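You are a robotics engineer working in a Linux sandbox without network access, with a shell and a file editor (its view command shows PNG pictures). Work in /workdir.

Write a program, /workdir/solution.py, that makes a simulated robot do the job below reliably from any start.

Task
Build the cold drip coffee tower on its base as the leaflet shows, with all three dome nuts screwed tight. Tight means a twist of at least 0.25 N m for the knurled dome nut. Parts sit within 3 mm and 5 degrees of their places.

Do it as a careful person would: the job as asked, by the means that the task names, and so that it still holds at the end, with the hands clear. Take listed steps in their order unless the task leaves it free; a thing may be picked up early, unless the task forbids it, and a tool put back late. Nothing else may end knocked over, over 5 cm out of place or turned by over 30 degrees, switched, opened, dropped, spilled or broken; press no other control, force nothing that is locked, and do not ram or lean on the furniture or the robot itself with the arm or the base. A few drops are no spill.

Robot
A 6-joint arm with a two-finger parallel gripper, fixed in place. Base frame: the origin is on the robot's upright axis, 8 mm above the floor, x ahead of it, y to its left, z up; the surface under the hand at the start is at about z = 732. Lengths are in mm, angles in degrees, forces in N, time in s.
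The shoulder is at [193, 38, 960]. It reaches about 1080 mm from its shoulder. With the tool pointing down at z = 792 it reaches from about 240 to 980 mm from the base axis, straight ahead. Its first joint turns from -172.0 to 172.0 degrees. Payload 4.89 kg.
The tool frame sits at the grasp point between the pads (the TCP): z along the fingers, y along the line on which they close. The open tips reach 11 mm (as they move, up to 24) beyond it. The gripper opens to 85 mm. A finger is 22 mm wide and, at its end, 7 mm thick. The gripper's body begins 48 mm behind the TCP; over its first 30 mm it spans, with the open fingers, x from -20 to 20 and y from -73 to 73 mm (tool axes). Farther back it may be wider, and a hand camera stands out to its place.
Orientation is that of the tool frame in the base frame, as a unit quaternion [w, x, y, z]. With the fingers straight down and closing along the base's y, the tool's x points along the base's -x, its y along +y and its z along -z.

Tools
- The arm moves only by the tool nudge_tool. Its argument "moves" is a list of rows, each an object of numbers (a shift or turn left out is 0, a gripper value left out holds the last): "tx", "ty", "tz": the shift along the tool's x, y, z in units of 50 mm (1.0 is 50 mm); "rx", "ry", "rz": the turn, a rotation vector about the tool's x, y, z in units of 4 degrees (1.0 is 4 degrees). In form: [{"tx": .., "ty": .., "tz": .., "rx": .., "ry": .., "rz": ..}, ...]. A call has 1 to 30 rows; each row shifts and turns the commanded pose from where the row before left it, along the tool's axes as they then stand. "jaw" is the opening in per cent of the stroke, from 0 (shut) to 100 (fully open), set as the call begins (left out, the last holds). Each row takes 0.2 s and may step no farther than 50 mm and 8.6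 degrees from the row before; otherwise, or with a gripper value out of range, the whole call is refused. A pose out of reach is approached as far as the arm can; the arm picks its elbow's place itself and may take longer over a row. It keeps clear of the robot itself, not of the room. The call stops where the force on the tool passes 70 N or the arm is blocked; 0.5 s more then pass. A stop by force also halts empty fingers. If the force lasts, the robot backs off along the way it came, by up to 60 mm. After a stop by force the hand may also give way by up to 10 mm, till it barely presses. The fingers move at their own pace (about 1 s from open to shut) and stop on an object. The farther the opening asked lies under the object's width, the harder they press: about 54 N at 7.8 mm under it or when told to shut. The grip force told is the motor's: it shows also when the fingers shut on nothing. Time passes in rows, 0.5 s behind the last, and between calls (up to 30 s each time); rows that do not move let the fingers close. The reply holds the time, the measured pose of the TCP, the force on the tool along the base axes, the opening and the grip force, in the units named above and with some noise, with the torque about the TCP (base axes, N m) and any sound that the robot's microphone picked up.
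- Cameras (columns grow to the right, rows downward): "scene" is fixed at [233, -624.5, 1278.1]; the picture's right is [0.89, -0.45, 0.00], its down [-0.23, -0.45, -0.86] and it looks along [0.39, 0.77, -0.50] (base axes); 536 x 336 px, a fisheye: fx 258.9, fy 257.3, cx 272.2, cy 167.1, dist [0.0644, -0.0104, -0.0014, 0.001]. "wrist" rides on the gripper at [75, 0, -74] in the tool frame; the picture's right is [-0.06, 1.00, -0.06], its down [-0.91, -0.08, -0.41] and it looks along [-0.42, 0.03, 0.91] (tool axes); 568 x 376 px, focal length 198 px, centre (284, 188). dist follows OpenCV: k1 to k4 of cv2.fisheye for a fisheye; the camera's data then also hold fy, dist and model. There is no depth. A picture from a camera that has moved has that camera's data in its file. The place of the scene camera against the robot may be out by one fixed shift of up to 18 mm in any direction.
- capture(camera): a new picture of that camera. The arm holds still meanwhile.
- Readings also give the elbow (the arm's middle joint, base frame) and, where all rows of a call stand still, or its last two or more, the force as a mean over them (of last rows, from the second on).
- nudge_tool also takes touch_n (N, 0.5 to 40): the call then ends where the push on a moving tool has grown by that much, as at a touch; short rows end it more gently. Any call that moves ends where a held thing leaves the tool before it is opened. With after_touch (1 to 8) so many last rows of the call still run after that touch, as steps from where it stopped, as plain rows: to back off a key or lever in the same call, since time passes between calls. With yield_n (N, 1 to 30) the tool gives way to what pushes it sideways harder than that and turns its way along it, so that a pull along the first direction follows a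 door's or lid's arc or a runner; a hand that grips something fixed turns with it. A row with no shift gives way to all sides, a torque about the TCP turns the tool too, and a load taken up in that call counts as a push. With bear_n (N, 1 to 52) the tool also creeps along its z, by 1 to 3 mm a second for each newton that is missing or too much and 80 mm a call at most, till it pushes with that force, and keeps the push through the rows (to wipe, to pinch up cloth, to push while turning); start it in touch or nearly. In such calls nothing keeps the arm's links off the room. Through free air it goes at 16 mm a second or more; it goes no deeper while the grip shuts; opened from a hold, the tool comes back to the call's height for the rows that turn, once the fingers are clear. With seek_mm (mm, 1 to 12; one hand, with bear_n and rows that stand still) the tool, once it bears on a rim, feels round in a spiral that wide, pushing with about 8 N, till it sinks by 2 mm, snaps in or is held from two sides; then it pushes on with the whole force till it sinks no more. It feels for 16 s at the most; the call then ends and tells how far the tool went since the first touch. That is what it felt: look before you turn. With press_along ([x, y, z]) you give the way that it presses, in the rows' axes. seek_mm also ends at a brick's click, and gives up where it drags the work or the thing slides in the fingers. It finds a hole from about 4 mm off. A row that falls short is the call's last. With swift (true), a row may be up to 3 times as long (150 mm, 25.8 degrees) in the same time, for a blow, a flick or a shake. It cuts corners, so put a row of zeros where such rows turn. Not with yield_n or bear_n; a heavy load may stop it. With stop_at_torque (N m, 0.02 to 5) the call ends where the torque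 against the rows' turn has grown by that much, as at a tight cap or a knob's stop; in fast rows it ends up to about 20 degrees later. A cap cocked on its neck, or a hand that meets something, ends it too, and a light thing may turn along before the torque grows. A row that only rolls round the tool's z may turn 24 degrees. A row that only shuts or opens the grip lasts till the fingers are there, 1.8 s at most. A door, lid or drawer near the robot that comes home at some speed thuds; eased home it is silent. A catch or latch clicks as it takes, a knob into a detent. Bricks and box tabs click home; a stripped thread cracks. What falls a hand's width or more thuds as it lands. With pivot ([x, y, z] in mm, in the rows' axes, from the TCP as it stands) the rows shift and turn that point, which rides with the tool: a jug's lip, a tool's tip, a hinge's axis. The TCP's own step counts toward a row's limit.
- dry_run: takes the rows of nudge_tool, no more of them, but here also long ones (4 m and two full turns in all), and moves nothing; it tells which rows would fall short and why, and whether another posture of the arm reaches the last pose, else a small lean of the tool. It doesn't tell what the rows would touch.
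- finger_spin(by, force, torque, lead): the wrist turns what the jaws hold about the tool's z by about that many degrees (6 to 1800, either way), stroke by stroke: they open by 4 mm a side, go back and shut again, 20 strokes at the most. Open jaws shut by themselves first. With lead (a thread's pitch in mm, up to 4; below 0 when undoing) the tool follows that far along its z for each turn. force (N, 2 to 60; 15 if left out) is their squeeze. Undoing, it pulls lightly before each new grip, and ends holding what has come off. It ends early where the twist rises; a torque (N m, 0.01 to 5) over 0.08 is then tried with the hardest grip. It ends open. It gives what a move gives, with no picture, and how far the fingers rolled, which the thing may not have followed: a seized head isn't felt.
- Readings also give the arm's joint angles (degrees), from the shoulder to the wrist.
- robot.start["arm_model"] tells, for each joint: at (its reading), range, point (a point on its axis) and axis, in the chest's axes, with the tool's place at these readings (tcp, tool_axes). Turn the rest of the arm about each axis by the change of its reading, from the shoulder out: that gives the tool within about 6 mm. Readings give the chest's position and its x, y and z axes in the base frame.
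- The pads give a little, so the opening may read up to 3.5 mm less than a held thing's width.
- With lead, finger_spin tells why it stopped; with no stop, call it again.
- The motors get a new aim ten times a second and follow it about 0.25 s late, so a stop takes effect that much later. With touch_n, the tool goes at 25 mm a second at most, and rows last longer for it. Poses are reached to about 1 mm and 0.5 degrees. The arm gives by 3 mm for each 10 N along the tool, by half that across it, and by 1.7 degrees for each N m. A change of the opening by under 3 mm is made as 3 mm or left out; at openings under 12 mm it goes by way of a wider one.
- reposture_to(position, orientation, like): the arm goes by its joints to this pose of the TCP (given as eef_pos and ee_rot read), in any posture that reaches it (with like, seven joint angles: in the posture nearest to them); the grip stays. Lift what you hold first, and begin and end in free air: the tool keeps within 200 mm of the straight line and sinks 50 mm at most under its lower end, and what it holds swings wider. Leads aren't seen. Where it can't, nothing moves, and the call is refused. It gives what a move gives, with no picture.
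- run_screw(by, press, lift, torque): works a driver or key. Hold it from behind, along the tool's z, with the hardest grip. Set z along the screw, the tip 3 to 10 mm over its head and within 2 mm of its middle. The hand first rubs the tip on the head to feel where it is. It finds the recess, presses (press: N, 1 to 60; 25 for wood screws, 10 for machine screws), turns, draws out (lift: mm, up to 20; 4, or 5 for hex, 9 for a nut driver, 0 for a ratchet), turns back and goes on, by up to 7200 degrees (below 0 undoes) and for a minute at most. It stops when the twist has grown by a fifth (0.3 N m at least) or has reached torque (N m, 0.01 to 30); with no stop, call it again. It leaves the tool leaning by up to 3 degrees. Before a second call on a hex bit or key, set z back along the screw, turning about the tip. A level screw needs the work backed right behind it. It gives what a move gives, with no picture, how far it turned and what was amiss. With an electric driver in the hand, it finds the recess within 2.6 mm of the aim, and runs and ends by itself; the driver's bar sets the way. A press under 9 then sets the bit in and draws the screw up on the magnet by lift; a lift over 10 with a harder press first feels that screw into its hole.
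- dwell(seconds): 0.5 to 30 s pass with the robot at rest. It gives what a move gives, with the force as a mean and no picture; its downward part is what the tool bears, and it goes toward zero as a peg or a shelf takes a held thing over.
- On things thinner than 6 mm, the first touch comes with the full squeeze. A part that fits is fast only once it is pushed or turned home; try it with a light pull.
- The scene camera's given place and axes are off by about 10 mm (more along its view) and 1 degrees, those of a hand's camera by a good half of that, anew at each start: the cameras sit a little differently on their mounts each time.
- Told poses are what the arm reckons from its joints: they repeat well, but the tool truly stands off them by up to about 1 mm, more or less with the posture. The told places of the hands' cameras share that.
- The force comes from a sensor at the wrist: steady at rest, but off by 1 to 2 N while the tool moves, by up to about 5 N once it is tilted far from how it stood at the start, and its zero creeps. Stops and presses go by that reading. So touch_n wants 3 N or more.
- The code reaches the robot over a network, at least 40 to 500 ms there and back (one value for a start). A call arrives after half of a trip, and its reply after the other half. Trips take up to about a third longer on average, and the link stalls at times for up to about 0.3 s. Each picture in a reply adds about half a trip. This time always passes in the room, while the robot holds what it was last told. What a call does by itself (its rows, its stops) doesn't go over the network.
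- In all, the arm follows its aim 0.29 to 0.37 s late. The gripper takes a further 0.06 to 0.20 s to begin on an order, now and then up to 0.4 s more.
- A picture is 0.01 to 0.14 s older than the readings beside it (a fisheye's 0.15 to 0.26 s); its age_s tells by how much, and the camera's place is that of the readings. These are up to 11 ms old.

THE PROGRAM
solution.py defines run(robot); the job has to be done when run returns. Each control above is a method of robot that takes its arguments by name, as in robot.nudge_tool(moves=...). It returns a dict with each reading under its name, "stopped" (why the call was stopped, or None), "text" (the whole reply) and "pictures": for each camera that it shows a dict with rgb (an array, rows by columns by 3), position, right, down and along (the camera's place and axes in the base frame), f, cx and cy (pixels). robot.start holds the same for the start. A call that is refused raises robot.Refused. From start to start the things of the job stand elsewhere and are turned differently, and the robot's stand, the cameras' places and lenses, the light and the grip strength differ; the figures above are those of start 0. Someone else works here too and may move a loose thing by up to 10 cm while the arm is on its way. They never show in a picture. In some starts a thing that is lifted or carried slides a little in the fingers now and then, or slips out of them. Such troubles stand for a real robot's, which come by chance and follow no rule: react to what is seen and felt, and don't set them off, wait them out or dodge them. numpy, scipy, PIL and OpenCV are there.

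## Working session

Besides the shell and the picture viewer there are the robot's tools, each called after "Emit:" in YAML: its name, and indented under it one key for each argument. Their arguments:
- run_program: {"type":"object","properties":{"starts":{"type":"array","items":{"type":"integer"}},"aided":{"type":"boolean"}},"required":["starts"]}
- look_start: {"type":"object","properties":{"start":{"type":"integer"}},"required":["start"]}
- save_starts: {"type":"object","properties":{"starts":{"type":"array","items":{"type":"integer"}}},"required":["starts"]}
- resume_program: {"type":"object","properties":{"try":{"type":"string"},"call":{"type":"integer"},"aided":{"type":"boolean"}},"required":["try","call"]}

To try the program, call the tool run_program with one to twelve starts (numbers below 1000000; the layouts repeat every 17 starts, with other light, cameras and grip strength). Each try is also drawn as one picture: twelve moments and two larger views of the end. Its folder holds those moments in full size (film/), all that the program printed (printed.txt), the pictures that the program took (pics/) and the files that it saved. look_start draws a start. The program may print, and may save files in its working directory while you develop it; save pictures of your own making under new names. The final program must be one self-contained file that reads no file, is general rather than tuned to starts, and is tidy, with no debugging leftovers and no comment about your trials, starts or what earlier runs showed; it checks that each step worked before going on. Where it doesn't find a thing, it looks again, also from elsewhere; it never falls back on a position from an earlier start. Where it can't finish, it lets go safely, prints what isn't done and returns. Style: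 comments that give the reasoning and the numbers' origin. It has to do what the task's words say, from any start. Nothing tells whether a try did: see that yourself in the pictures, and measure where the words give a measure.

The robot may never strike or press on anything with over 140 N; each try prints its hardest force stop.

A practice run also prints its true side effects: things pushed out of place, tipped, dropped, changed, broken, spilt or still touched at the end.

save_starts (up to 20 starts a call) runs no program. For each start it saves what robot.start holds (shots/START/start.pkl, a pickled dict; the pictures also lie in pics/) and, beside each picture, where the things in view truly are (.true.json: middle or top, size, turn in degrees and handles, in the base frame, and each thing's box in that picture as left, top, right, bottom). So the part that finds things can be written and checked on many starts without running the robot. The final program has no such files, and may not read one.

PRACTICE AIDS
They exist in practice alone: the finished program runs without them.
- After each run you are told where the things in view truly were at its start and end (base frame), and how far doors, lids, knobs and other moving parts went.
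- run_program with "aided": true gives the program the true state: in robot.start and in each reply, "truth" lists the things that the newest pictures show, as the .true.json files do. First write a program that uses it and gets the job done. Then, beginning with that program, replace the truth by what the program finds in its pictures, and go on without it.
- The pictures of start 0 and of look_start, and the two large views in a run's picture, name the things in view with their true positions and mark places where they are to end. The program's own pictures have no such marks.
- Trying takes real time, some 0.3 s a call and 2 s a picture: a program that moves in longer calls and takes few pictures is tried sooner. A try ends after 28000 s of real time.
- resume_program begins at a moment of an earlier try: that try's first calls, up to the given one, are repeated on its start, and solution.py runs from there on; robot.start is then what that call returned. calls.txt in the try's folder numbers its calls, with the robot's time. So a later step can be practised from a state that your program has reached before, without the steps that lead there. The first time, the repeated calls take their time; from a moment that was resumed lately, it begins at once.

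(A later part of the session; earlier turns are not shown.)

```bash
cd /workdir && cat src/b_vision.py src/c_arm.py
```

```text
# --------------------------------------------------------------------------
# The hand's outline. The fingers are four-bar links, 57 mm long from a pivot
# 12.7 mm off the middle and 80 mm behind the TCP, which gives the data sheet's
# tips: 11 mm beyond the TCP when open, 24 mm when shut.
# --------------------------------------------------------------------------

def tip_reach(opening):
    return 11 + 0.96 * (np.sqrt(57.15 ** 2 - (opening / 2 - 5.1) ** 2) - 43.2)


def hand_bars(opening):
    """The hand as bars in the tool frame: (end, end, half thickness, half width in x)."""
    tip, half = tip_reach(opening), opening / 2
    joint = (half + 7.6, tip - 47.5)
    elbow = (joint[0] + 17.5, joint[1] - 7)
    crank = (np.interp(opening, [0, 21, 51, 85], [58, 61, 64, 64]), -67 - 0.27 * opening)
    sides = [((half + 3.5, tip), (half + 3.5, tip - 38), 3.5, 11),
             ((half + 9, tip - 6), (half + 9, tip - 44), 4.5, 8),
             ((joint[0], joint[1] + 6), (12.7, -85), 6, 19.5),
             (joint, (elbow[0] + 4, elbow[1]), 6, 13.5),
             (elbow, (crank[0], crank[1] - 6), 6, 13.5),
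             ((12, -50), (12, -110), 14, 20), ((32, -70), (32, -110), 12, 20)]
    return [(np.array([0, side * a[0], a[1]]), np.array([0, side * b[0], b[1]]), thick, wide)
            for side in (-1, 1) for a, b, thick, wide in sides]


def bar_points(a, b, thick, wide, spacing):
    """Points on a bar's faces."""
    across = unit(np.cross(b - a, [1.0, 0, 0]))
    spans = (np.linalg.norm(b - a), 2 * thick, 2 * wide)
    grid = np.stack(np.meshgrid(*[np.linspace(-1, 1, 2 + int(s / spacing)) for s in spans]), -1)
    grid = grid[np.abs(grid).max(-1) == 1]
    return (a + b) / 2 + grid @ np.array([(b - a) / 2, thick * across, [wide, 0, 0]])


@functools.cache
def hand_points(opening):
    """The whole hand, with the camera on +x, the box on -x and the wrist behind."""
    blocks = [((88, 0, -88), (88, 0, -125), 18, 22), ((52, 0, -108), (52, 0, -135), 10, 15),
              ((-46, 0, -88), (-46, 0, -128), 18, 11)]
    bars = hand_bars(opening) + [(np.array(a, float), np.array(b, float), t, w)
                                 for a, b, t, w in blocks]
    wrist = [39 * level(np.arange(0, 360, 10.0)) - z * UP for z in range(108, 200, 15)]
    return np.vstack([bar_points(*bar, 6) for bar in bars] + wrist)


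# --------------------------------------------------------------------------
# Pictures
# --------------------------------------------------------------------------

class Mount:
    """How the wrist camera truly sits: a shift and a turn in its told axes."""

    def __init__(self):
        self.error = np.zeros(6)
        self.known = False


class View:
    """One wrist picture with the tool's pose and opening at that moment."""

    def __init__(self, picture, mount, tcp, tool, opening):
        self.rgb, self.f, self.mount = picture["rgb"], picture["f"], mount
        self.tcp, self.tool, self.opening = tcp, tool, opening
        # cx, cy count from the picture's corner; pixel indices from its first pixel's middle.
        self.centre = np.array([picture["cx"], picture["cy"]]) - 0.5
        axes = np.array([picture[k] for k in ("right", "down", "along")], float).T
        self.told_axes = Rotation.from_matrix(axes).as_matrix()
        self.told_eye = np.array(picture["position"], float)
        # Colour slopes relative to the local brightness, in units of the picture's own
        # grain, so that neither the light nor the camera's noise sets a threshold.
        smooth = cv2.GaussianBlur(self.rgb.astype(np.float32), (0, 0), 0.6)
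        light = np.sqrt(cv2.GaussianBlur(smooth.mean(2), (0, 0), 4) + 15)[..., None]
        self.dx, self.dy = cv2.Scharr(smooth, -1, 1, 0) / light, cv2.Scharr(smooth, -1, 0, 1) / light
        grain = np.percentile(np.sqrt((self.dx ** 2 + self.dy ** 2).sum(2)), 50)
        self.dx /= grain
        self.dy /= grain
        self.apply_mount()

    def apply_mount(self):
        self.eye = self.told_eye + self.told_axes @ self.mount.error[:3]
        self.axes = self.told_axes @ turn(self.mount.error[3:])
        self.level = None
        covered = np.zeros(self.rgb.shape[:2], np.uint8)
        for bar in hand_bars(self.opening):
            corners = self.pixels(self.tcp + bar_points(*bar, 1e3) @ self.tool.T)
            cv2.fillConvexPoly(covered, cv2.convexHull(corners.round().astype(np.int32)), 1)
        margin = 7 if self.mount.known else 31
        self.free = cv2.dilate(covered, np.ones((margin, margin), np.uint8)) == 0
        self.free[:3] = self.free[-3:] = self.free[:, :3] = self.free[:, -3:] = False

    def pixels(self, points):
        local = (points - self.eye) @ self.axes
        return self.centre + self.f * local[..., :2] / np.maximum(local[..., 2:], 5.0)

    def shows(self, pixels):
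        """Whether pixels lie in the picture and off the fingers."""
        at = np.clip(pixels.round(), 0, np.array(self.free.shape[::-1]) - 1).astype(int)
        return self.free[at[..., 1], at[..., 0]]

    def slopes(self, pixels, normals):
        """Strength of the colour slope across and along lines, for rows of pixels."""
        at = pixels.astype(np.float32)
        dx, dy = (cv2.remap(d, at, None, cv2.INTER_LINEAR) for d in (self.dx, self.dy))
        nx, ny = normals[..., :1].astype(np.float32), normals[..., 1:].astype(np.float32)
        across, along = dx * nx + dy * ny, dx * ny - dy * nx
        return (np.sqrt(np.einsum("...i,...i", across, across)),
                np.sqrt(np.einsum("...i,...i", along, along)))

    def level_edges(self):
        """Per pixel: the edge there, taken as level, by the cosine and sine of twice its
        bearing (times its worth), and whether the pixel shows the room at all."""
        if self.level is None:
            xx, yy, xy = ((a * b).sum(2) for a, b in
                          ((self.dx, self.dx), (self.dy, self.dy), (self.dx, self.dy)))
            angle, power = 0.5 * np.arctan2(2 * xy, xx - yy), np.hypot(2 * xy, xx - yy)
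            v, u = np.indices(angle.shape)
            nx, ny = np.cos(angle), np.sin(angle)
            nz = -(nx * (u - self.centre[0]) + ny * (v - self.centre[1])) / self.f
            normal = np.dstack([nx, ny, nz]) @ self.axes.T
            twice = 2 * np.arctan2(normal[..., 1], normal[..., 0])
            worth = power / (power + 5) * self.free
            self.level = np.dstack([worth * np.cos(twice), worth * np.sin(twice),
                                    self.free]).astype(np.float32)
        return self.level

    def edges_of(self, body, others=()):
        """The body's visible edge points, and their normals in the picture."""
        points, tangents = body.shape.outline(body.inward(self.eye))
        points, tangents = body.outward(points), tangents @ body.axes.T
        pixels = self.pixels(points)
        seen = self.shows(pixels)
        for other in others:
            seen &= ~other.shape.hides(other.inward(points), other.inward(self.eye))
        run = unit(self.pixels(points + 0.1 * tangents) - pixels)
        return points[seen], (run[:, ::-1] * [1, -1])[seen], seen.mean()


def edge_worth(across, along):
    """0 to 1: how surely there is an edge in the expected direction. It saturates early,
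    so that the faint rims of glass count nearly as much as those of dark wood."""
    clean = np.maximum(across - 1.5 * along, 0) ** 2
    return clean / (clean + 3.0)


def match(body, views, shifts=np.zeros((1, 3)), others=()):
    """Share of the body's edges that the views show, for each shift of the body."""
    total, count = np.zeros(len(shifts)), 0.0
    for view in views:
        points, normals, share = view.edges_of(body, others)
        if len(points) < 25:
            continue
        step = 1 + len(points) * len(shifts) // 60000
        points, normals = points[::step], normals[::step]
        weight = share / np.sum((view.eye - body.middle) ** 2)
        worth = edge_worth(*view.slopes(view.pixels(points + shifts[:, None]), normals))
        total += weight * worth.mean(1)
        count += weight
    return total / count if count else total


def slide(body, views, span, step, others=(), ways=np.eye(3)[:2]):
    """The body at its best match on a grid of shifts in a plane, and that match."""
    ticks = np.arange(-span, span + step / 2, step)
    shifts = np.stack(np.meshgrid(ticks, ticks), -1).reshape(-1, 2) @ ways
    scores = match(body, views, shifts, others)
    return body.moved(shifts[scores.argmax()]), scores.max()


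def fit(body, views, doubt, others=(), frame=np.eye(3), about=None, widths=(2, 1.5, 1, 1)):
    """Draws the body's edges onto the nearest edges of the views.

    doubt holds how far off the body may be: three shifts and three turns (about
    a point, in the axes of frame) and the scale; a zero pins that freedom.
    widths are the search widths in pixels, round by round.
    """
    doubt = np.array(doubt, float)
    free = np.flatnonzero(doubt)
    change = np.zeros(7)

    def changed(x):
        return body.moved(frame @ x[:3], frame @ x[3:6], x[6], about)

    for width in widths:
        now = changed(change)
        nudged = [changed(change + 1e-3 * np.eye(7)[k]) for k in free]
        offsets = np.arange(-2 * width - 0.5, 2 * width + 0.6, 0.5)
        rates, gaps, worths = [], [], []
        for view in views:
            points, normals, _ = view.edges_of(now, others)
            if len(points) < 10:
                continue
            pixels, rows = view.pixels(points), np.arange(len(points))
            across, along = view.slopes(pixels[:, None] + offsets[:, None] * normals[:, None],
                                        normals[:, None])
            across = cv2.GaussianBlur(across, (3, 1), 0)
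            before, here, after = across[:, :-2], across[:, 1:-1], across[:, 2:]
            worth = edge_worth(here, along[:, 1:-1]) * ((here >= before) & (here > after))
            best = (worth * np.exp(-0.5 * (offsets[1:-1] / width) ** 2)).argmax(1)
            a, b, c = before[rows, best], here[rows, best], after[rows, best]
            gaps.append(offsets[1:-1][best] + 0.25 * (c - a) / np.maximum(2 * b - a - c, 1e-6))
            worths.append(worth[rows, best])
            local = now.inward(points)
            rates.append(np.stack([((view.pixels(n.outward(local)) - pixels) * normals).sum(1)
                                   for n in nudged], 1) / 1e-3)
        if not gaps:
            break
        rate, gap, worth = np.vstack(rates), np.concatenate(gaps), np.concatenate(worths)
        step = np.zeros(len(free))
        for _ in range(6):
            weight = worth / (1 + ((gap - rate @ step) / (0.4 * width)) ** 2)
            step = np.linalg.solve(rate.T @ (rate * weight[:, None]) + np.diag(doubt[free] ** -2),
                                   rate.T @ (weight * gap) - change[free] / doubt[free] ** 2)
        change[free] += step
    return changed(change)


def feature_tracks(views):
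    """Spots that show in three views or more: (view, track, direction in the camera)."""
    sift = cv2.SIFT_create(contrastThreshold=0.015, enable_precise_upscale=True)
    spots = []
    for view in views:
        keys, looks = sift.detectAndCompute(cv2.cvtColor(view.rgb, cv2.COLOR_RGB2GRAY),
                                            view.free.astype(np.uint8))
        small = [i for i, key in enumerate(keys) if key.size < 8]  # large blobs have no sharp place
        flat = (np.array([keys[i].pt for i in small]).reshape(-1, 2) - view.centre) / view.f
        spots.append((np.c_[flat, np.ones(len(flat))], looks[small] if small else None))
    parent = {}

    def root(spot):
        while parent.setdefault(spot, spot) != spot:
            spot = parent[spot]
        return spot

    for i, j in itertools.combinations(range(len(views)), 2):
        if min(len(spots[i][0]), len(spots[j][0])) < 8:
            continue
        pairs = [a for a, b in cv2.BFMatcher().knnMatch(spots[i][1], spots[j][1], 2)
                 if a.distance < 0.7 * b.distance]
        for pair in pairs if len(pairs) >= 8 else ():
            a, b = spots[i][0][pair.queryIdx], spots[j][0][pair.trainIdx]
            normal = unit(np.cross(views[i].axes @ a, views[j].axes @ b))
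            # Rays to one spot miss each other by no more than twice the mount's error.
            if abs(normal @ (views[j].eye - views[i].eye)) < (2 if views[i].mount.known else 22):
                parent[root((i, *a))] = root((j, *b))
    tracks = {}
    for spot in list(parent):
        tracks.setdefault(root(spot), []).append(spot)
    sound = [t for t in tracks.values() if 3 <= len(t) == len({spot[0] for spot in t})]
    rows = np.array([(k, *spot) for k, track in enumerate(sound) for spot in track]).reshape(-1, 5)
    return rows[:, 1].astype(int), rows[:, 0].astype(int), rows[:, 2:]


def calibrate(views):
    """Finds the mount's error by bundle adjustment; returns the well-seen spots in the room."""
    mount = views[0].mount
    seen_in, track, direction = feature_tracks(views)
    if len(track) < 60:
        return np.zeros((0, 3))
    told_axes = np.array([v.told_axes for v in views])[seen_in]
    told_eyes = np.array([v.told_eye for v in views])[seen_in]

    def triangulate(error):
        axes, eyes = told_axes @ turn(error[3:]), told_eyes + told_axes @ error[:3]
        rays = unit(np.einsum("nij,nj->ni", axes, direction))
        weight = np.ones(len(rays))
        for _ in range(2):
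            off_ray = (np.eye(3) - rays[:, :, None] * rays[:, None]) * weight[:, None, None]
            a, b = np.zeros((track.max() + 1, 3, 3)), np.zeros((track.max() + 1, 3, 1))
            np.add.at(a, track, off_ray)
            np.add.at(b, track, off_ray @ eyes[..., None])
            spots = np.linalg.solve(a + 1e-12 * np.eye(3), b)[track, :, 0]
            local = np.einsum("nji,nj->ni", axes, spots - eyes)
            weight = (300 / np.maximum(np.linalg.norm(local, axis=1), 50)) ** 2
        return spots, views[0].f * (local[:, :2] / np.maximum(local[:, 2:], 20) - direction[:, :2])

    good = np.ones(len(track), bool)
    for limit in (3, 1.5, 1) if mount.known else (9, 3, 1.5):
        mount.error = least_squares(lambda e: triangulate(e)[1][good].ravel(), mount.error,
                                    loss="cauchy", f_scale=limit / 3, max_nfev=12).x
        spots, misses = triangulate(mount.error)
        worst = np.zeros(track.max() + 1)
        np.maximum.at(worst, track, np.linalg.norm(misses, axis=1))
        good = worst[track] < limit
        if good.sum() < 30:
            return np.zeros((0, 3))
    mount.known = True
    for view in views:
        view.apply_mount()
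    return np.unique(spots[good & (np.bincount(track)[track] > 3)], axis=0)


class Chart:
    """A level grid over the bench, on which the edges of all views are laid together."""

    def __init__(self, views, centre, span, step):
        self.views, self.step = views, step
        self.corner = np.array(centre[:2]) - span
        self.size = int(2 * span / step) + 1
        self.fields = {}

    def laid(self, view, image, z, how=cv2.INTER_LINEAR):
        lens = np.array([[view.f, 0, view.centre[0]], [0, view.f, view.centre[1]], [0, 0, 1]])
        grid = np.c_[self.step * np.eye(3)[:, :2], np.r_[self.corner, z] - view.eye]
        return cv2.warpPerspective(image, lens @ view.axes.T @ grid, (self.size, self.size),
                                   flags=how | cv2.WARP_INVERSE_MAP)

    def field(self, z):
        """Edges at one height, as the cosine and sine of twice their direction. Edges that
        truly lie at this height add up over the views; all others blur out."""
        if z not in self.fields:
            total = np.zeros((3, self.size, self.size), np.float32)
            ticks = np.arange(self.size, dtype=np.float32) * self.step
            for view in self.views:
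                x, y, h = (np.r_[self.corner, z] - view.eye).astype(np.float32)
                nearness = h * h / ((ticks + x) ** 2 + (ticks[:, None] + y) ** 2 + h * h) ** 2
                total += self.laid(view, view.level_edges(), z).transpose(2, 0, 1) * nearness
            self.fields[z] = total[:2] / (total[2] + 0.1 * total[2].max())
        return self.fields[z]

    def rings(self, rims):
        """For each grid point, how well level circles (x, y, r, z) about it show."""
        score, length = 0, 0
        for z in np.unique(rims[:, 3]):
            here = rims[rims[:, 3] == z]
            half = int((np.hypot(here[:, 0], here[:, 1]) + here[:, 2]).max() / self.step) + 3
            gy, gx = np.mgrid[-half:half + 1, -half:half + 1] * self.step
            kernel = 0
            for x, y, r, _ in here:
                out = gx - x + 1j * (gy - y)
                band = np.exp(-((np.abs(out) - r) / self.step) ** 2)
                kernel, length = kernel + band * np.exp(2j * np.angle(out)), length + band.sum()
            for part, plane in zip((kernel.real, kernel.imag), self.field(z)):
                score = score + cv2.filter2D(plane, -1, part.astype(np.float32),
                                             borderType=cv2.BORDER_CONSTANT)
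        return score / length

    def peaks(self, score, count, spacing):
        window = np.ones((2 * int(spacing / self.step) + 1,) * 2, np.uint8)
        at = np.argwhere((score == cv2.dilate(score, window)) & (score > 0))
        at = at[np.argsort(-score[tuple(at.T)])[:count]]
        return self.corner + self.step * at[:, ::-1]


# --------------------------------------------------------------------------
# The arm
# --------------------------------------------------------------------------

class Setback(Exception):
    """A step did not work out; the job looks again and tries anew."""


def hand(heading, tilt=0.0):
    """Tool axes with the camera looking towards heading and the fingers leaning that way."""
    return turn(heading * UP) @ turn([0, -tilt, 0]) @ np.diag([-1.0, 1, -1])


def heading_of(tool):
    return bearing_of(np.cross(tool[:, 1], UP) - tool[:, 0])


def gap(points, radii, posts):
    """Least distance from balls to upright posts (x, y, radius, top), told up to 40 mm."""
    reach = np.max(radii) + 40
    low, high = points.min(0) - reach, points.max(0) + reach
    posts = posts[(posts[:, :2] + posts[:, 2:3] > low[:2]).all(1)
                  & (posts[:, :2] - posts[:, 2:3] < high[:2]).all(1) & (posts[:, 3] > low[2])]
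    least = 40.0
    for x, y, radius, top in posts:
        out = np.sqrt((points[:, 0] - x) ** 2 + (points[:, 1] - y) ** 2) - radius
        over = points[:, 2] - top
        distance = np.where((out > 0) & (over > 0), np.sqrt(out ** 2 + over ** 2),
                            np.maximum(out, over))
        least = min(least, (distance - radii).min())
    return least


class Arm:
    """Moves the tool between poses (TCP, axes) in the base frame and keeps its readings."""

    STROKE = 85.1
    LINK_RADIUS = 42  # the forearm and the wrist housings, as the scene camera shows them

    def __init__(self, robot):
        self.robot, self.mount = robot, Mount()
        self.read(robot.start)
        self.aim = self.pose
        model = robot.start["arm_model"]
        points, axes = np.array(model["point"]), np.array(model["axis"])
        self.shoulder = points[0] + robot.start["chest position"]
        self.sideways = (points[6] - points[0]) @ axes[1]
        self.upper, self.fore = (np.linalg.norm(np.cross(points[b] - points[a], axes[1]))
                                 for a, b in ((1, 3), (3, 4)))
        self.wrist = abs((points[6] - points[5]) @ axes[5])
        self.hand = (model["tcp"] - points[5]) @ axes[6]
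        self.roll_limit = model["range"][6][1]

    def read(self, reply):
        w, x, y, z = reply["ee_rot"]
        self.tcp, self.tool = np.array(reply["eef_pos"]), Rotation.from_quat([x, y, z, w]).as_matrix()
        self.opening, self.reply = reply["opening"], reply
        return reply

    @property
    def pose(self):
        return self.tcp, self.tool

    def bearing(self, place):
        return bearing_of(place - self.shoulder)

    def joints(self, tcp, tool):
        """The bearing of the arm's plane, and the wrist's three corners from the hand back."""
        last = tcp - self.hand * tool[:, 2]
        plane = self.bearing(last) - np.degrees(
            np.arcsin(min(1, self.sideways / apart(last, self.shoulder))))
        left = level(plane + 90)
        middle = last - self.wrist * unit(np.cross(tool[:, 2], left))
        return plane, last, middle, middle - self.sideways * left

    def spare(self, tcp, tool):
        """How much farther the elbow could stretch at a pose."""
        return self.upper + self.fore - np.linalg.norm(self.joints(tcp, tool)[3] - self.shoulder)

    def roll(self, tcp, tool):
        """The hand's heading against the arm's plane, which the last joint has to make."""
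        return wrap(heading_of(tool) - self.joints(tcp, tool)[0])

    def reaches(self, tcp, tool, spare=6):
        return self.spare(tcp, tool) >= spare and abs(self.roll(tcp, tool)) < self.roll_limit - 12

    def drawn_in(self, tcp, tool, spare=6):
        """The pose, taken towards the robot as far as is needed to reach it."""
        inward = -level(self.bearing(tcp))
        for _ in range(20):
            short = spare - self.spare(tcp, tool)
            if short <= 0:
                break
            tcp = tcp + inward * (short + 0.1)
        return tcp, tool

    def links(self, tcp, tool):
        """Points along the forearm and the wrist."""
        plane, last, middle, first = self.joints(tcp, tool)
        span = min(np.linalg.norm(first - self.shoulder), self.upper + self.fore)
        out, left = unit(first - self.shoulder), level(plane + 90)
        along = (span ** 2 + self.upper ** 2 - self.fore ** 2) / (2 * span)
        elbow = (self.shoulder + along * out
                 + np.sqrt(max(self.upper ** 2 - along ** 2, 0)) * np.cross(out, left))
        pieces = [(elbow, first, 20), (first - 20 * left, middle, 9), (middle, last, 6),
                  (last - 20 * tool[:, 2], last + 50 * tool[:, 2], 5)]
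        return np.vstack([np.linspace(a, b, n) for a, b, n in pieces])

    def between(self, start, end, shares):
        """Poses on the straight way. The hand turns the way round that its last joint allows."""
        (p0, r0), (p1, r1) = start, end
        h0 = heading_of(r0)
        swing = (self.roll(*end) - self.roll(*start)
                 + wrap(self.joints(*end)[0] - self.joints(*start)[0]))
        lean0, lean1 = turn(-h0 * UP) @ r0, turn(-(h0 + swing) * UP) @ r1
        change = turn_vector(lean0.T @ lean1)
        return [(p0 + s * (p1 - p0), turn((h0 + s * swing) * UP) @ lean0 @ turn(s * change))
                for s in shares]

    def line(self, start, end, step=36.0):
        """One pose for each row of a straight move, with short rows to start and to stop."""
        poses = self.between(start, end, np.linspace(0, 1, 5))
        angle = sum(np.linalg.norm(turn_vector(a[1].T @ b[1])) for a, b in zip(poses, poses[1:]))
        need = max(np.linalg.norm(end[0] - start[0]) / step, angle / 7.5)
        paces = [0.35] + [1] * int(np.ceil(max(need - 0.7, 0))) + [0.35]
        return self.between(start, end, np.cumsum(paces) / sum(paces))

    def follow(self, poses, opening=None, loaded=False, **options):
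        """Sets the jaws, runs through poses, a row each, and rests; returns why it stopped, if so."""
        rows, (tcp, tool) = [], self.aim
        if opening is not None:
            options["jaw"] = float(np.clip(100 * opening / self.STROKE, 0, 100))
            rows.append({})
        for next_tcp, next_tool in poses:
            step = np.r_[(next_tcp - tcp) @ tool / 50, turn_vector(tool.T @ next_tool) / 4]
            rows.append(dict(zip(("tx", "ty", "tz", "rx", "ry", "rz"), step.tolist())))
            tcp, tool = next_tcp, next_tool
        rows.append({})
        for first in range(0, len(rows), 30):
            reply = self.read(self.robot.nudge_tool(moves=rows[first:first + 30], **options))
            if reply["stopped"]:
                self.aim = self.pose
                return reply["stopped"]
        # Rows count from the commanded pose, which is not told. The joints stick by half a
        # millimetre either way, so it is taken to lie between what was asked and what is read,
        # unless a load bends the arm.
        self.aim = self.between((tcp, tool), self.pose, [0 if loaded else 0.5])[0]
        return None

    def go(self, pose, step=30.0, **options):
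        return self.follow(self.line(self.aim, pose, step), **options)

    def settle(self, tcp, tool):
        """Repeats a move till it ends within the 1 mm and 0.5 degrees by which moves scatter."""
        for _ in range(4):
            if (np.linalg.norm(tcp - self.tcp) < 0.7
                    and np.linalg.norm(turn_vector(tool.T @ self.tool)) < 0.4):
                break
            self.go((tcp, tool))

    def feel(self, pose, step, force=5.0):
        """Goes straight to a pose in rows of that length; tells what stopped it, if anything."""
        count = 1 + int(np.linalg.norm(pose[0] - self.tcp) / step)
        return self.follow(self.between(self.aim, pose, np.arange(1, count + 1) / count), touch_n=force)

    def jaws(self, opening):
        self.follow([], opening)

    def look(self):
        picture = self.robot.capture(camera="wrist")["pictures"]["wrist"]
        return View(picture, self.mount, self.tcp, self.tool, self.opening)
```

```bash
cd /workdir && cat src/d_job.py
```

```text
# --------------------------------------------------------------------------
# Telling the parts from the neighbouring kits' look-alikes
# --------------------------------------------------------------------------

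# Bounds on logarithms of: brightness against the bench; red/green and green/blue
# against the grey base plate; and the spread of the brightness round the part.
WALNUT = [(-1.3, -0.15), (0.1, 0.5), (0.05, 0.6), (0, 0.2)]
BRASS = [(-0.9, 0.5), (0.02, 0.4), (0.28, 3), (0, 0.3)]
DOMED_BRASS = [(-1.8, -0.3), (0.1, 0.5), (0.55, 3), (0.17, 1)]
PALE = [(-0.45, 0.9), (-0.07, 0.06), (-0.1, 0.2), (0, 0.22)]
CLEAR = [(-0.35, 0.12), (-0.08, 0.06), (0, 0.28), (0, 0.13)]
# The circle (r, z) on each part where its material shows from above.
MATERIALS = {FLASK: (12, 30, CLEAR), SHELF: (29, 12, WALNUT), CYLINDER: (24.5, 38, BRASS),
             FILTER: (11, 6, PALE), SPREADER: (17, 9, PALE), PILLAR: (8, 60, WALNUT),
             NUT: (7, 19, DOMED_BRASS), VESSEL: (16, 17, BRASS), LID: (19, 11.3, WALNUT)}


def tones(body, views, r, z):
    """Log colours round a circle on a body: views by points by channels."""
    found = []
    for view in views:
        pixels = view.pixels(body.outward(r * level(np.arange(0, 360, 20.0)) + z * UP))
        if view.shows(pixels).all():
            found.append(cv2.remap(view.rgb, pixels[None].astype(np.float32), None,
                                   cv2.INTER_LINEAR)[0])
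    return np.log(np.array(found, float) + 8)


def plainly_seen(body, views, others):
    """Whether close views show a body: of faint glass a third of the edges show, else two thirds."""
    return match(body, views, others=others)[0] > (0.2 if body.shape in (FLASK, VESSEL) else 0.4)


def best_views(views, place, count):
    showing = [v for v in views if v.shows(v.pixels(place))]
    return sorted(showing, key=lambda v: np.linalg.norm(v.eye - place))[:count]


# --------------------------------------------------------------------------
# Grips and seats
# --------------------------------------------------------------------------

# Where the pads take each part, the better way first: its width there, how low they may reach
# and where that band ends. They reach as low as the tower allows, as parts may slide.
# The shelf's ring is 13.4 mm thick, but the flat inner pad meets the hollow with its edges,
# which makes 16.3 mm; the shelf's second band is an eye.
BANDS = {FLASK: [(56, 22, 40), (37, 55, 66)], SHELF: [(16.3, 1.5, 12), (24, 1.5, 12)],
         CYLINDER: [(44, 40, 56)], FILTER: [(7, 56, 72)], SPREADER: [(47, 2, 18)],
         PILLAR: [(22, 28, 60)], NUT: [(24.4, 2, 15)], VESSEL: [(58, 42, 75)],
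         LID: [(18, 13, 28)]}

# Heights over the bench for each step of the leaflet: where the part's foot first meets the
# tower, and where it comes to rest.
SEATS = [(20, 14), (ROD_TOP, 105.7), (117.7, 84), (140, 87), (160, 134),
         *[(ROD_TOP, 117.7)] * 3, (ROD_TOP, 177.7), *[(ROD_TOP, 189.7)] * 3, (189.7, 177.7),
         (252.7, 246.7)]
PITCH = 1.25  # the rods are M8


class Grip:
    """A hold on a standing part: the tool's pose, and the width between the pads."""

    def __init__(self, body, band, heading, tilt, spot=(0, 0, 0)):
        self.width, lowest, highest = np.array(band) * body.scale
        self.heading, self.tilt, self.tool = heading, tilt, hand(heading, tilt)
        sin, cos = np.sin(np.radians(abs(tilt))), np.cos(np.radians(tilt))
        tips = lowest + 11 * sin  # a leaning pad reaches lowest with its corner
        inset = max(highest - tips, 0) / 2
        self.tcp = (body.outward(spot) + (tips + inset * cos) * UP
                    - (tip_reach(self.width) - inset) * self.tool[:, 2])

    @property
    def pose(self):
        return self.tcp, self.tool


def carried(body, start, end):
    """Where a held body is after the tool has gone from one pose to another."""
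    rotation = end[1] @ start[1].T
    return Body(body.shape, end[0] + rotation @ (body.place - start[0]), rotation @ body.axes,
                body.scale)


def carried_pose(pose, old, new):
    """A pose that goes along with a body."""
    rotation = new.axes @ old.axes.T
    return new.place + rotation @ (pose[0] - old.place), rotation @ pose[1]


def setting_pose(body, pose, goal, heading):
    """The tool's pose that stands a body, now held at pose, at goal, near that heading."""
    swing = np.cross(body.axes[:, 2], UP)
    rotation = turn(unit(swing) * body.lean)
    spin = wrap(heading - heading_of(rotation @ pose[1]))
    if not body.shape.round:
        spin += wrap(bearing_of(goal.axes[:, 0]) - bearing_of(rotation @ body.axes[:, 0]) - spin, 120)
    rotation = turn(spin * UP) @ rotation
    return goal.place + rotation @ (pose[0] - body.place), rotation @ pose[1]


def raised(pose, height):
    return pose[0] + height * UP, pose[1]


def lowest_point(pose, opening):
    return pose[0][2] + (hand_points(round(opening)) @ pose[1][2]).min()


# --------------------------------------------------------------------------
# The job
# --------------------------------------------------------------------------

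class Job:
    BENCH = 740  # the task gives 732, and the robot's stand differs by about 1 cm

    def __init__(self, robot):
        self.arm = Arm(robot)
        self.base = None
        self.built, self.loose = [], []
        self.strangers = np.zeros((0, 4))  # posts over whatever else stands on the bench
        self.held = None  # the body in the fingers, and the tool's pose at which it is so
        self.vacated = None  # where that body stood
        self.bench_tone = self.grey_tone = None

    # ---- keeping clear ----

    def posts(self, but=None):
        bodies = [b for b in [self.base] + self.built + self.loose if b is not None and b is not but]
        return np.vstack([self.strangers] + [b.posts() for b in bodies])

    def clearance(self, pose, opening, posts):
        tcp, tool = pose
        return min(gap(tcp + hand_points(round(opening)) @ tool.T, 0, posts),
                   gap(self.arm.links(tcp, tool), Arm.LINK_RADIUS + 5, posts))

    def in_hand(self, pose=None):
        return carried(*self.held, pose or self.arm.pose)

    def route(self, start, end, opening):
        """Rows from pose to pose: straight if that is clear, else up, over and down."""
        arm, posts = self.arm, self.posts()

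        def room(pose):
            least = self.clearance(pose, opening, posts)
            if self.held:
                least = min(least, gap(self.in_hand(pose).outward(self.held[0].shape.points), 0, posts))
            return least

        enough = min(20, room(start) - 1, room(end) - 1)
        spare = min(6, arm.spare(*start), arm.spare(*end))
        ways = [[]]
        top = max(start[0][2], end[0][2])
        for aside, rise in itertools.product((0, 90, -90), (0, 50, 110, 180, 250)):
            ways.append([(np.r_[p[:2], top + rise] + aside * level(arm.bearing(p) + 90) * (p[2] < top), r)
                         for p, r in (start, end)])
            if aside:
                ways[-1] = [raised(start, 30)] + ways[-1] + [raised(end, 30)]
        best = (-np.inf, None)
        for way in ways:
            corners, rows = [start] + way + [end], []
            for a, b in zip(corners, corners[1:]):
                if np.linalg.norm(a[0] - b[0]) > 0.01 or not way or not np.allclose(a[1], b[1]):
                    rows += [arm.drawn_in(*pose, spare) for pose in arm.line(a, b, 30)]
            least = np.inf
            for before, pose in zip([start] + rows, rows):
                # Away from its ends, where it runs fast, a way has to leave more room.
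                far = min(np.linalg.norm(pose[0] - start[0]), np.linalg.norm(pose[0] - end[0])) > 110
                halfway = arm.between(before, pose, [0.5])[0]
                least = min(least, min(room(pose), room(halfway)) - (20 if far else enough))
                if least < best[0]:
                    break
            if least >= 0:
                return rows
            if least > best[0]:
                best = (least, rows)
        if best[0] < 3 - max(enough, 8):
            raise Setback("no clear way")
        return best[1]

    def travel(self, pose):
        stopped = self.arm.follow(self.route(self.arm.pose, pose, self.arm.opening))
        if stopped:
            raise Setback("stopped on the way: " + stopped)

    # ---- finding things ----

    def over_bench(self, bearing, distance, height, twist=0):
        """A picture from high enough to pass over the tower and the leaflets (260 mm)."""
        place = self.arm.shoulder + distance * level(bearing)
        self.travel(self.arm.drawn_in(np.r_[place[:2], self.BENCH + height], hand(bearing + twist)))
        return self.arm.look()

    def spot_base(self, views):
        """Where the base's plate and ring show best, each view on its own, and how well."""
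        total = 0
        for view in views:
            chart = Chart([view], self.arm.shoulder, 1200, 4.0)
            score = np.max([chart.rings(np.array([[0, 0, 80 * k, self.BENCH + 10]]))
                            + 0.5 * chart.rings(np.array([[0, 0, 31 * k, self.BENCH + 18]]))
                            for k in (0.9, 0.95, 1, 1.05, 1.1)], 0)
            # Before calibration the views disagree by about 10 mm.
            spread = cv2.dilate(np.maximum(score, 0) ** 2, np.ones((5, 5)))
            total = total + cv2.GaussianBlur(spread, (0, 0), 1.5)
        return np.r_[chart.peaks(total, 1, 60)[0], self.BENCH], total.max()

    def bench_views(self, centre):
        """Two rows of pictures over the kit. The twists move the fingers' blind spots about."""
        height = 300 if len(self.built) < 13 else 350
        return [self.over_bench(self.arm.bearing(centre) + side, distance, height, twist)
                for side, distance, twist in ((-32, 500, 0), (-16, 500, 25), (0, 500, -25),
                                              (16, 500, 25), (32, 500, 0), (30, 780, -20),
                                              (15, 780, 20), (-15, 780, -20), (-30, 780, 20))]

    def base_views(self, centre):
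        """Pictures from all round the base: large turns and tilts show the mount's error."""
        views = []
        for side, tilt in ((-130, 0), (-70, 0), (-50, 30), (0, 30), (50, 30), (0, 0), (70, 0), (130, 0)):
            heading = self.arm.bearing(centre) + side
            tcp = centre + 290 * UP - 3 * tilt * level(heading)
            self.travel(self.arm.drawn_in(tcp, hand(heading, tilt)))
            views.append(self.arm.look())
        return views

    def measure_base(self, views, centre):
        chart, trials = Chart(views, centre, 115, 1.5), []
        for z, k in itertools.product(self.BENCH + np.arange(-32, 33, 4), np.arange(0.86, 1.15, 0.02)):
            score = chart.rings(np.array([[0, 0, 80 * k, z + 8], [0, 0, 29 * k, z + 20],
                                          [0, 0, 33 * k, z + 20]]))
            trials.append((score.max(), k, *chart.peaks(score, 1, 10)[0], z))
        _, scale, *place = max(trials)
        base = max((Body(BASE, place, turn(a * UP), scale) for a in range(0, 120, 2)),
                   key=lambda b: match(b, views)[0])
        return fit(base, views, (5, 5, 5, 0, 0, 5, 0.05), widths=(4, 3, 2, 2, 1.5, 1, 1))

    def find_base(self):
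        """Searches the bench for the base and calibrates the camera; returns the views."""
        views = []
        for bearings in ((25, -5, -35, -65), (-95, -50, -20, 10, 55, 85)):
            views += [self.over_bench(bearing, 620, 390) for bearing in bearings]
            centre, score = self.spot_base(views)
            if score < 0.6:  # the base scores 1 to 2, other round things under 0.5
                continue
            views += self.bench_views(centre) + self.base_views(centre)
            if min(len(calibrate(views)) for _ in range(2)) < 20:
                continue
            base = self.measure_base(views[-8:], centre)
            if match(base, views[-8:])[0] > 0.5:
                self.move_base(base)
                self.bench_tone = np.median(tones(base, views, 100, 0), (0, 1))
                self.grey_tone = np.median(tones(base, views, 48, 12), (0, 1))
                return views
        raise Setback("the base is not to be seen")

    def survey(self):
        """Finds the base, the loose parts and whatever else stands about."""
        views = self.base and self.bench_views(self.base.place)
        if not views or not self.recheck_base(views):
            views = self.find_base()
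        self.find_parts(views)
        self.find_strangers(views)

    def merit(self, body, views):
        """How well the body's edges match, less what speaks against its material."""
        r, z, bounds = MATERIALS[body.shape]
        merit, seen = match(body, views)[0], tones(body, views, r, z)
        if len(seen):
            tone = np.median(seen, (0, 1))
            red, green, blue = tone - self.grey_tone
            looks = np.array([(tone - self.bench_tone).mean(), red - green, green - blue,
                              np.median(seen.mean(2).std(1))])
            merit -= np.abs(looks - np.clip(looks, *np.transpose(bounds))) @ [0.5, 2, 1, 2]
        return merit

    def find_parts(self, views):
        """Lists the standing parts that are still to be built in."""
        bench, scale = self.base.place[2], self.base.scale
        chart, wanted = Chart(views, self.base.place, 560, 2.0), LEAFLET_ORDER[len(self.built):]
        self.loose = []
        # The plainest parts claim their places first, the faint glass last.
        for shape in (SHELF, PILLAR, LID, FILTER, SPREADER, CYLINDER, NUT, VESSEL, FLASK):
            if shape not in wanted:
                continue
            rims = scale * shape.rims[(shape.rims[:, 3] > 2) & (shape.rims[:, 2] > 4)
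                                      & ~shape.rims[:, :2].any(1)]
            rims[:, 3] = bench + 3 * np.round(rims[:, 3] / 3)  # so that shapes share their fields
            found = []
            for x, y in chart.peaks(chart.rings(rims), 16, 12):
                body = Body(shape, (x, y, bench), np.eye(3), scale)
                near = best_views(views, body.middle, 8)
                if len(near) < 2:
                    continue
                if not shape.round:
                    body = max((body.moved(by=a * UP) for a in range(0, 120, 2)),
                               key=lambda b: match(b, near[:3])[0])
                body = slide(body, near, 2, 1)[0]
                # A kit lies round its own base; the neighbours' parts begin some 350 mm off.
                remote = max(apart(body.place, self.base.place) - 350, 0) / 1000
                found.append((self.merit(body, near) - remote, body))
            missing = wanted.count(shape)
            for merit, body in sorted(found, key=lambda f: -f[0]):
                taken = any(apart(body.place, b.place) < min(b.shape.radius, 36) + 8
                            for b in self.loose) or apart(body.place, self.base.place) < 80 * scale
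                if missing and not taken and merit > (0.18 if shape in (FLASK, VESSEL) else 0.42):
                    self.loose.append(body)
                    missing -= 1

    def find_strangers(self, views):
        """Posts over all spots that stand above the bench and belong to no part of the kit."""
        spots = calibrate(views)
        spots = spots[(spots[:, 2] > self.base.place[2] + 10) & (spots[:, 2] < self.base.place[2] + 265)]
        for body in [self.base] + self.loose:
            spots = spots[np.hypot(*(spots - body.place).T[:2]) > body.shape.radius * body.scale + 25]
        cells = {tuple(spot[:2] // 25): spot for spot in spots[np.argsort(spots[:, 2])]}
        self.strangers = np.array([(x, y, 10, z) for x, y, z in cells.values()]).reshape(-1, 4)

    def move_base(self, base):
        self.built = [carried(b, (self.base.place, self.base.axes), (base.place, base.axes))
                      for b in self.built]
        self.base = base

    def recheck_base(self, views):
        """Follows the base, which stands loose, to where these views show it, if they do.
        This also takes out the arm's own error in the posture in which it is about to work."""
        others = self.built + ([self.in_hand()] if self.held else [])
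        base = fit(self.base, views, (2, 2, 0.7, 0.1, 0.1, 1, 0), others,
                   about=self.base.outward(150 * UP), widths=(3, 2, 1.5, 1, 1))
        seen = match(base, views, others=others)[0] > 0.38
        if seen:
            self.move_base(base)
        return seen

    # ---- planning ----

    def goal(self):
        """The next part at its place on the tower, and how far above that it meets the tower."""
        step = len(self.built)
        shape, (entry, seat) = LEAFLET_ORDER[step], SEATS[step]
        place = self.base.outward(seat * UP)
        if shape in (PILLAR, NUT):
            # The farthest rod first, so that the camera never hangs over a finished one.
            rods = [at for at in self.base.outward(ROD_CIRCLE * SPOKES + seat * UP)
                    if not any(b.shape is shape and apart(b.place, at) < 20 for b in self.built)]
            place = max(rods, key=lambda at: apart(at, self.arm.shoulder))
        elif shape not in (FLASK, SHELF):
            bearer = {CYLINDER: 1, FILTER: 2, SPREADER: 2, VESSEL: 8, LID: 12}[shape]
            place[:2] = self.built[bearer].place[:2]
        axes = turn(bearing_of(self.base.axes[:, 0]) * UP)
        return Body(shape, place, axes, self.base.scale), (entry - seat) * self.base.scale

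    def grips(self, body, way, tilt):
        band = BANDS[body.shape][way]
        if body.shape.round:
            return [Grip(body, band, self.arm.bearing(body.place) + side, tilt)
                    for side in range(-165, 166, 5)]
        spokes = [(bearing_of(body.axes @ spoke), spoke) for spoke in SPOKES]
        if way:
            return [Grip(body, band, bearing + skew, tilt, ROD_CIRCLE * spoke)
                    for bearing, spoke in spokes for skew in (-15, 0, 15, 165, 180, 195)]
        return [Grip(body, band, bearing + side, tilt, -27.9 * spoke)
                for bearing, spoke in spokes for side in (-90, 90)]

    def grip_cost(self, pose, opening, lift, posts):
        """Smaller for a pose with more room and less twist; infinite if it can't be had."""
        spare = min(self.arm.spare(*pose), self.arm.spare(*raised(pose, lift)))
        if not self.arm.reaches(*pose, 2) or spare < 2:
            return np.inf
        lowest = lowest_point(pose, opening)  # what stays under that is not in the way
        room = self.clearance(pose, opening, posts[posts[:, 3] > lowest - 0.2])
        if room < 1.5 or lowest < self.base.place[2]:
            return np.inf
        return 60 / min(room, 15) + 45 / min(spare, 20) + abs(self.arm.roll(*pose) - 8) / 60

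    def plan(self, body, goal, lift):
        """The best grip that serves both to take the body and to stand it at goal:
        (cost, grip, heading at the goal). A negative tilt has the camera on the upper side."""
        posts, best = self.posts(but=body), (np.inf, None, None)
        headings = bearing_of(goal.axes[:, 0]) + np.arange(0, 360, 10 if body.shape.round else 120)
        tilts = (0, 2, 4, 6, 8, 11, 14, 18, 22, 26, 30, 35, 40, 45, -15, -22, -30, -38, -45)
        for way, tilt in itertools.product(range(len(BANDS[body.shape])), tilts):
            handicap = 8 * way + abs(tilt) / 5
            if handicap + 13 > best[0]:
                continue
            takes = [(self.grip_cost(g.pose, g.width + 16, 50, posts), g)
                     for g in self.grips(body, way, tilt)]
            takes = sorted((t for t in takes if t[0] < np.inf), key=lambda t: t[0])
            for (cost, grip), heading in itertools.product(takes[:1 if body.shape.round else 6], headings):
                pose = setting_pose(body, grip.pose, goal, heading)
                cost += self.grip_cost(pose, grip.width + 8, lift, posts) + handicap
                if cost < best[0]:
                    best = (cost, grip, heading_of(pose[1]))
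        return best
```

```bash
cd /workdir && cat src/e_work.py
```

```text
    # ---- looking closely ----

    def lookout(self, pose):
        """The pose, raised till the hand is well clear of everything."""
        posts = self.posts()
        for rise in range(0, 300, 10):
            higher = self.arm.drawn_in(*raised(pose, rise))
            if self.clearance(higher, self.arm.opening, posts) > 18:
                break
        return higher

    def close_views(self, body, heading, tilt):
        """Two close pictures of a body: one from the side, then one at that heading."""
        top, views = np.r_[body.middle[:2], body.top], []
        side = -80 * np.sign(wrap(heading - self.arm.bearing(top)) + 0.1)
        for tool in (hand(heading + side), hand(heading, tilt)):
            self.travel(self.lookout((top + 20 * UP - 24 * tool[:, 2], tool)))
            views.append(self.arm.look())
        return views

    def locate(self, body, views, span):
        """The standing body where these views show it."""
        others = [b for b in [self.base] + self.built + self.loose
                  if b is not body and apart(b.place, body.place) < 200]
        found = slide(body, views, span, 0.75, others)[0]
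        found = fit(found, views, (2, 2, 0.5, 0, 0, 0 if body.shape.round else 3, 0), others)
        if not plainly_seen(found, views, others):
            raise Setback(f"the {body.shape.name} is no longer where it was")
        self.loose[self.loose.index(body)] = found
        return found

    def on_tower(self, heading, tilt):
        """Looks for the next part at its place; a nut may still stand high on its stud."""
        goal = self.goal()[0]
        play = 12 if goal.shape is NUT else 2.5
        views = self.close_views(goal.moved(play * UP), heading, tilt)
        self.recheck_base(views)
        goal, others = self.goal()[0], [self.base] + self.built
        rises = np.arange(-1, play, 0.5)[:, None] * UP
        body = goal.moved(rises[match(goal, views, rises, others).argmax()])
        body = fit(body, views, (1, 1, 2, 0.5, 0.5, 0 if body.shape.round else 1, 0), others)
        sits = (apart(body.place, goal.place) < 2.5 and body.lean < 4
                and abs(body.place[2] - goal.place[2]) < play)
        return body if sits and plainly_seen(body, views, others) else None

    def check_hold(self, view):
        """Follows the held part if it has slid down or swung between the pads."""
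        arm, body = self.arm, self.in_hand()
        if not self.holding():
            raise Setback(f"the {body.shape.name} has slipped out of the fingers")
        pads = arm.tcp + (tip_reach(arm.opening) - 5) * arm.tool[:, 2]
        drops = np.arange(-3, body.top - pads[2] + 8, 0.5)[:, None] * -UP
        trials = []
        for swing in range(-30, 31, 2):
            swung = body.moved(by=swing * arm.tool[:, 1], about=pads)
            scores = match(swung, [view], drops)
            trials.append((scores.max() - abs(swing) / 300, swung.moved(drops[scores.argmax()])))
        doubt = (0.5, 0.2, 1, 0.2, 1, 0 if body.shape.round else 0.5, 0)
        fits = [fit(start, [view], doubt, frame=hand(heading_of(arm.tool)), about=pads)
                for start in (body, max(trials, key=lambda t: t[0])[1])]
        # One picture tells less than those before the grip did, so it has to fit clearly better.
        scores = [match(b, [view])[0] - margin for b, margin in zip([body] + fits, (0, 0.06, 0.08))]
        self.held = (([body] + fits)[np.argmax(scores)], arm.pose)

    # ---- taking and setting down ----

    def holding(self):
        return self.held is not None and self.arm.opening > 3

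    def reach_for(self, body, pose):
        """Brings the open fingers down round a body."""
        depth = body.top + 8 - lowest_point(pose, self.arm.opening)
        self.travel(self.arm.drawn_in(*raised(pose, depth), 1))
        if self.arm.feel(pose, 5):
            raise Setback(f"something is in the way of the {body.shape.name}")

    def take(self, planned, grip):
        arm = self.arm
        arm.jaws(grip.width + 16)
        body = self.locate(planned, self.close_views(planned, grip.heading, grip.tilt), 6)
        pose = carried_pose(grip.pose, planned, body)
        self.reach_for(body, pose)
        # A last look: the part may have been moved while the hand came down.
        self.vacated = self.locate(body, [arm.look()], 1.5)
        arm.settle(*pose)
        arm.jaws(0)
        if not -4 < arm.opening - grip.width < 2:
            raise Setback(f"the fingers missed the {body.shape.name}")
        self.loose.remove(self.vacated)
        # The pads have pushed it to their middle; it still stands on the bench.
        across = arm.tool[:, 1]
        body = body.moved(across * (across @ (arm.tcp - pose[0])))
        body = fit(body, [arm.look()], (0.3, 0.3, 0, 0, 0, 0 if body.shape.round else 1, 0))
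        self.held = (body, arm.pose)
        arm.go(arm.drawn_in(*raised(arm.pose, 30), 1), 6)
        self.check_hold(arm.look())

    def line_up(self, heading):
        """Sees the held part and the base in one picture; returns the pose that seats it."""
        view = self.arm.look()
        self.check_hold(view)
        if not self.recheck_base([view]):
            raise Setback("the base is no longer where it was")
        return setting_pose(*self.held, self.goal()[0], heading)

    def lower(self, seat, lift):
        """Feels down towards a seat, slowest where contact is due; returns the height left."""
        arm = self.arm
        for height, step in ((lift - 5, 1.2), (4, 4), (-5, 1)):
            if seat[0][2] + height < arm.tcp[2] and arm.feel(raised(seat, height), step):
                break
        return arm.tcp[2] - seat[0][2]

    def put(self, heading):
        """Carries the held part to the tower and lowers it till it bears."""
        arm = self.arm
        goal, lift = self.goal()
        over_rods = self.base.top - goal.place[2]
        seat = setting_pose(*self.held, goal, heading)
        self.travel(arm.drawn_in(*raised(seat, max(lift, over_rods) + 25), 1))
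        seat = self.line_up(heading)
        self.travel(raised(seat, lift + 10))
        for aside in [np.zeros(3)] * 2 + list(1.3 * level(np.arange(0, 360, 60.0))):
            seat = self.line_up(heading)
            arm.settle(seat[0] + aside + (lift + 4) * UP, seat[1])
            left = self.lower((seat[0] + aside, seat[1]), lift)
            for _ in range(5):
                if not 3 < left < lift - 7 or goal.shape is NUT or not self.holding():
                    break
                # It is past the entry, but has caught on the way or slid in the fingers.
                seat = self.line_up(heading)
                arm.go(raised(seat, arm.tcp[2] - seat[0][2] + 2))
                left = self.lower(seat, lift)
            # A nut slips only over the plain end of its stud, which is 5 mm long.
            if left < max(lift - (3 if goal.shape is NUT else 7), 3) or not self.holding():
                return
            arm.go(raised(arm.pose, 10), 6)
        raise Setback(f"the {goal.shape.name} does not go in")

    def let_go(self, body):
        arm = self.arm
        if arm.opening > 3:
            arm.jaws(arm.opening + 9)
        self.held = None
        rise = max(body.top + 10 - lowest_point(arm.pose, arm.opening), 10)
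        arm.go(arm.drawn_in(*raised(arm.pose, rise), 1), 12)

    def put_back(self):
        """Stands the held part where it came from."""
        arm, place = self.arm, self.vacated
        poses = [setting_pose(*self.held, place, heading) for heading in range(0, 360, 5)]
        pose = min(poses, key=lambda p: self.grip_cost(p, arm.opening + 9, 30, self.posts()))
        self.travel(raised(pose, 30))
        self.lower(pose, 30)
        self.let_go(place)
        self.loose.append(place)

    # ---- the nuts ----

    def turning_arc(self, nut):
        """The tilt that leaves the widest free arc about a nut: (tilt, first and last heading).
        Far rods are beyond the reach of an upright hand."""
        posts, arcs = self.posts(), []
        headings = self.arm.bearing(nut.place) + np.arange(140, -161, -5)
        for tilt in (0, 15, 25, 32, 38):
            grips = [Grip(nut, BANDS[NUT][0], heading, tilt) for heading in headings]
            for free, run in itertools.groupby(
                    grips, lambda g: self.grip_cost(g.pose, g.width + 8, 10, posts) < 16):
                arc = [grip.heading for grip in run]
                if free and len(arc) > 4:
                    arcs.append((arc[0] - arc[-1] - tilt, tilt, arc[0], arc[-1]))
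        if not arcs:
            raise Setback("there is no room to turn the nut")
        return max(arcs)[1:]

    def heading_at(self, nut):
        """The hand's heading, counted on from the nut's bearing."""
        bearing = self.arm.bearing(nut.place)
        return bearing + wrap(heading_of(self.arm.aim[1]) - bearing)

    def swing(self, nut, tilt, heading, pace, **options):
        """Swings the hand about the nut's axis, to its grip at that heading."""
        start, poses = self.heading_at(nut), []
        offset = self.arm.aim[0] - Grip(nut, BANDS[NUT][0], start, tilt).tcp
        count = int(np.ceil(abs(heading - start) / pace)) or 1
        for share in np.arange(1, count + 1) / count:
            grip = Grip(nut, BANDS[NUT][0], start + share * (heading - start), tilt)
            poses.append((grip.tcp + (1 - share) * offset, grip.tool))
        return self.arm.follow(poses, swift=pace > 8, **options)

    def load(self, nut):
        """The twist about the nut's axis and the push along it, as the wrist reads them."""
        force, torque = self.arm.reply["force"], self.arm.reply["wrist_torque"]
        return np.array([torque[2] + np.cross(self.arm.tcp - nut.place, force)[2], force[2]])

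    def screw_down(self, nut):
        """Runs a nut from where it stands on its stud down to the shelf, and tightens it."""
        arm, seated = self.arm, self.goal()[0]
        width, height = BANDS[NUT][0][0] * nut.scale, nut.place[2] - seated.place[2]
        seated = seated.moved((nut.middle - seated.place) * [1, 1, 0])
        tilt, first, last = self.turning_arc(seated)
        pace, zeros, snug = 7.5 if tilt else 22, [], height < 0.8
        arm.jaws(width + 9)
        self.reach_for(nut, Grip(seated.moved(height * UP), BANDS[NUT][0], first, tilt).pose)
        for _ in range(int((height + 3) / PITCH * 360 / (first - last)) + 4):
            self.swing(seated.moved(height * UP), tilt, first, pace, opening=width + 9)
            zeros.append(self.load(seated))
            if snug:
                arm.jaws(0)
            else:
                # The last turn goes slowly, as the stop comes 0.3 s late.
                lower = max(height - PITCH * (first - last) / 360, 0)
                self.swing(seated.moved(lower * UP), tilt, last, pace if lower > 0.8 else 6,
                           opening=0, loaded=True, stop_at_torque=0.13)
                height = max(height - PITCH * (first - self.heading_at(seated)) / 360, 0)
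            if abs(arm.opening - width) > 4:
                raise Setback("the fingers have lost the nut")
            twist = self.tighten(seated.moved(height * UP), tilt, last, np.mean(zeros[-6:], 0))
            if twist >= TIGHT:
                return
            snug = twist > 0.1
        raise Setback("the nut does not get tight")

    def tighten(self, nut, tilt, last, zero):
        """Turns on in steps of 3 degrees while the twist grows, by some 0.06 N m each. The
        hand bears down meanwhile, as the base is loose and would turn along."""
        twists, press = [0.0], 0.0
        while self.heading_at(nut) - 3 > last and twists[-1] < TIGHT:
            self.swing(nut.moved(-press * UP), tilt, self.heading_at(nut) - 3, 4, loaded=True)
            twist, push = self.load(nut) - zero
            if twist >= TIGHT:  # a single reading scatters by 0.02 N m
                self.arm.follow([], loaded=True)
                twist = (twist + self.load(nut)[0] - zero[0]) / 2
            twists.append(twist)
            if twist > 0.1 and push < 10:
                press = min(press + 2, 8)
            if len(twists) > 4 and max(twists[-4:]) < 0.07 or len(twists) > 14:
                break
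        if press:
            self.swing(nut, tilt, self.heading_at(nut) + 0.5, 4, loaded=True)
        return max(twists)

    # ---- step by step ----

    def add_part(self, look_first):
        goal, lift = self.goal()
        heading, tilt = self.arm.bearing(goal.place), 15
        part = self.on_tower(heading, tilt) if look_first else None
        if part is None:
            plans = [(*self.plan(b, goal, lift + 12), b) for b in self.loose if b.shape is goal.shape]
            if not plans:
                raise Setback(f"no {goal.shape.name} is to be seen")
            _, grip, heading, body = min(plans, key=lambda p: p[0])
            if grip is None:
                raise Setback(f"the {goal.shape.name} is out of reach")
            self.take(body, grip)
            self.put(heading)
            self.let_go(self.in_hand())
            tilt = grip.tilt
            part = self.on_tower(heading, tilt)
        if part is not None and part.shape is NUT:
            self.screw_down(part)
            self.let_go(part)
            part = self.on_tower(self.arm.bearing(goal.place), 15)
        if part is None or part.place[2] - self.goal()[0].place[2] > 2.5:
            raise Setback(f"the {goal.shape.name} does not sit in its place")
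        self.built.append(part)

    def back_off(self):
        """Frees the hand after a setback, and draws it up."""
        if self.holding():
            self.put_back()
        self.held = None
        if self.arm.opening > 3 and self.arm.reply["gripper_force"] > 5:
            self.arm.jaws(self.arm.opening + 9)
        if self.base:
            self.arm.go(self.lookout(raised(self.arm.pose, 60)), 12)


def run(robot):
    job = Job(robot)
    for attempt in range(4):
        try:
            if attempt:
                job.back_off()
            job.survey()
            job.add_part(look_first=attempt > 0)
            while len(job.built) < len(LEAFLET_ORDER):
                job.add_part(look_first=False)
            break
        except (Setback, robot.Refused) as setback:
            print("Setback:", setback)
    job.back_off()
    missing = [shape.name for shape in LEAFLET_ORDER[len(job.built):]]
    print("Not done: " + ", ".join(missing) if missing else "The tower is built.")
```

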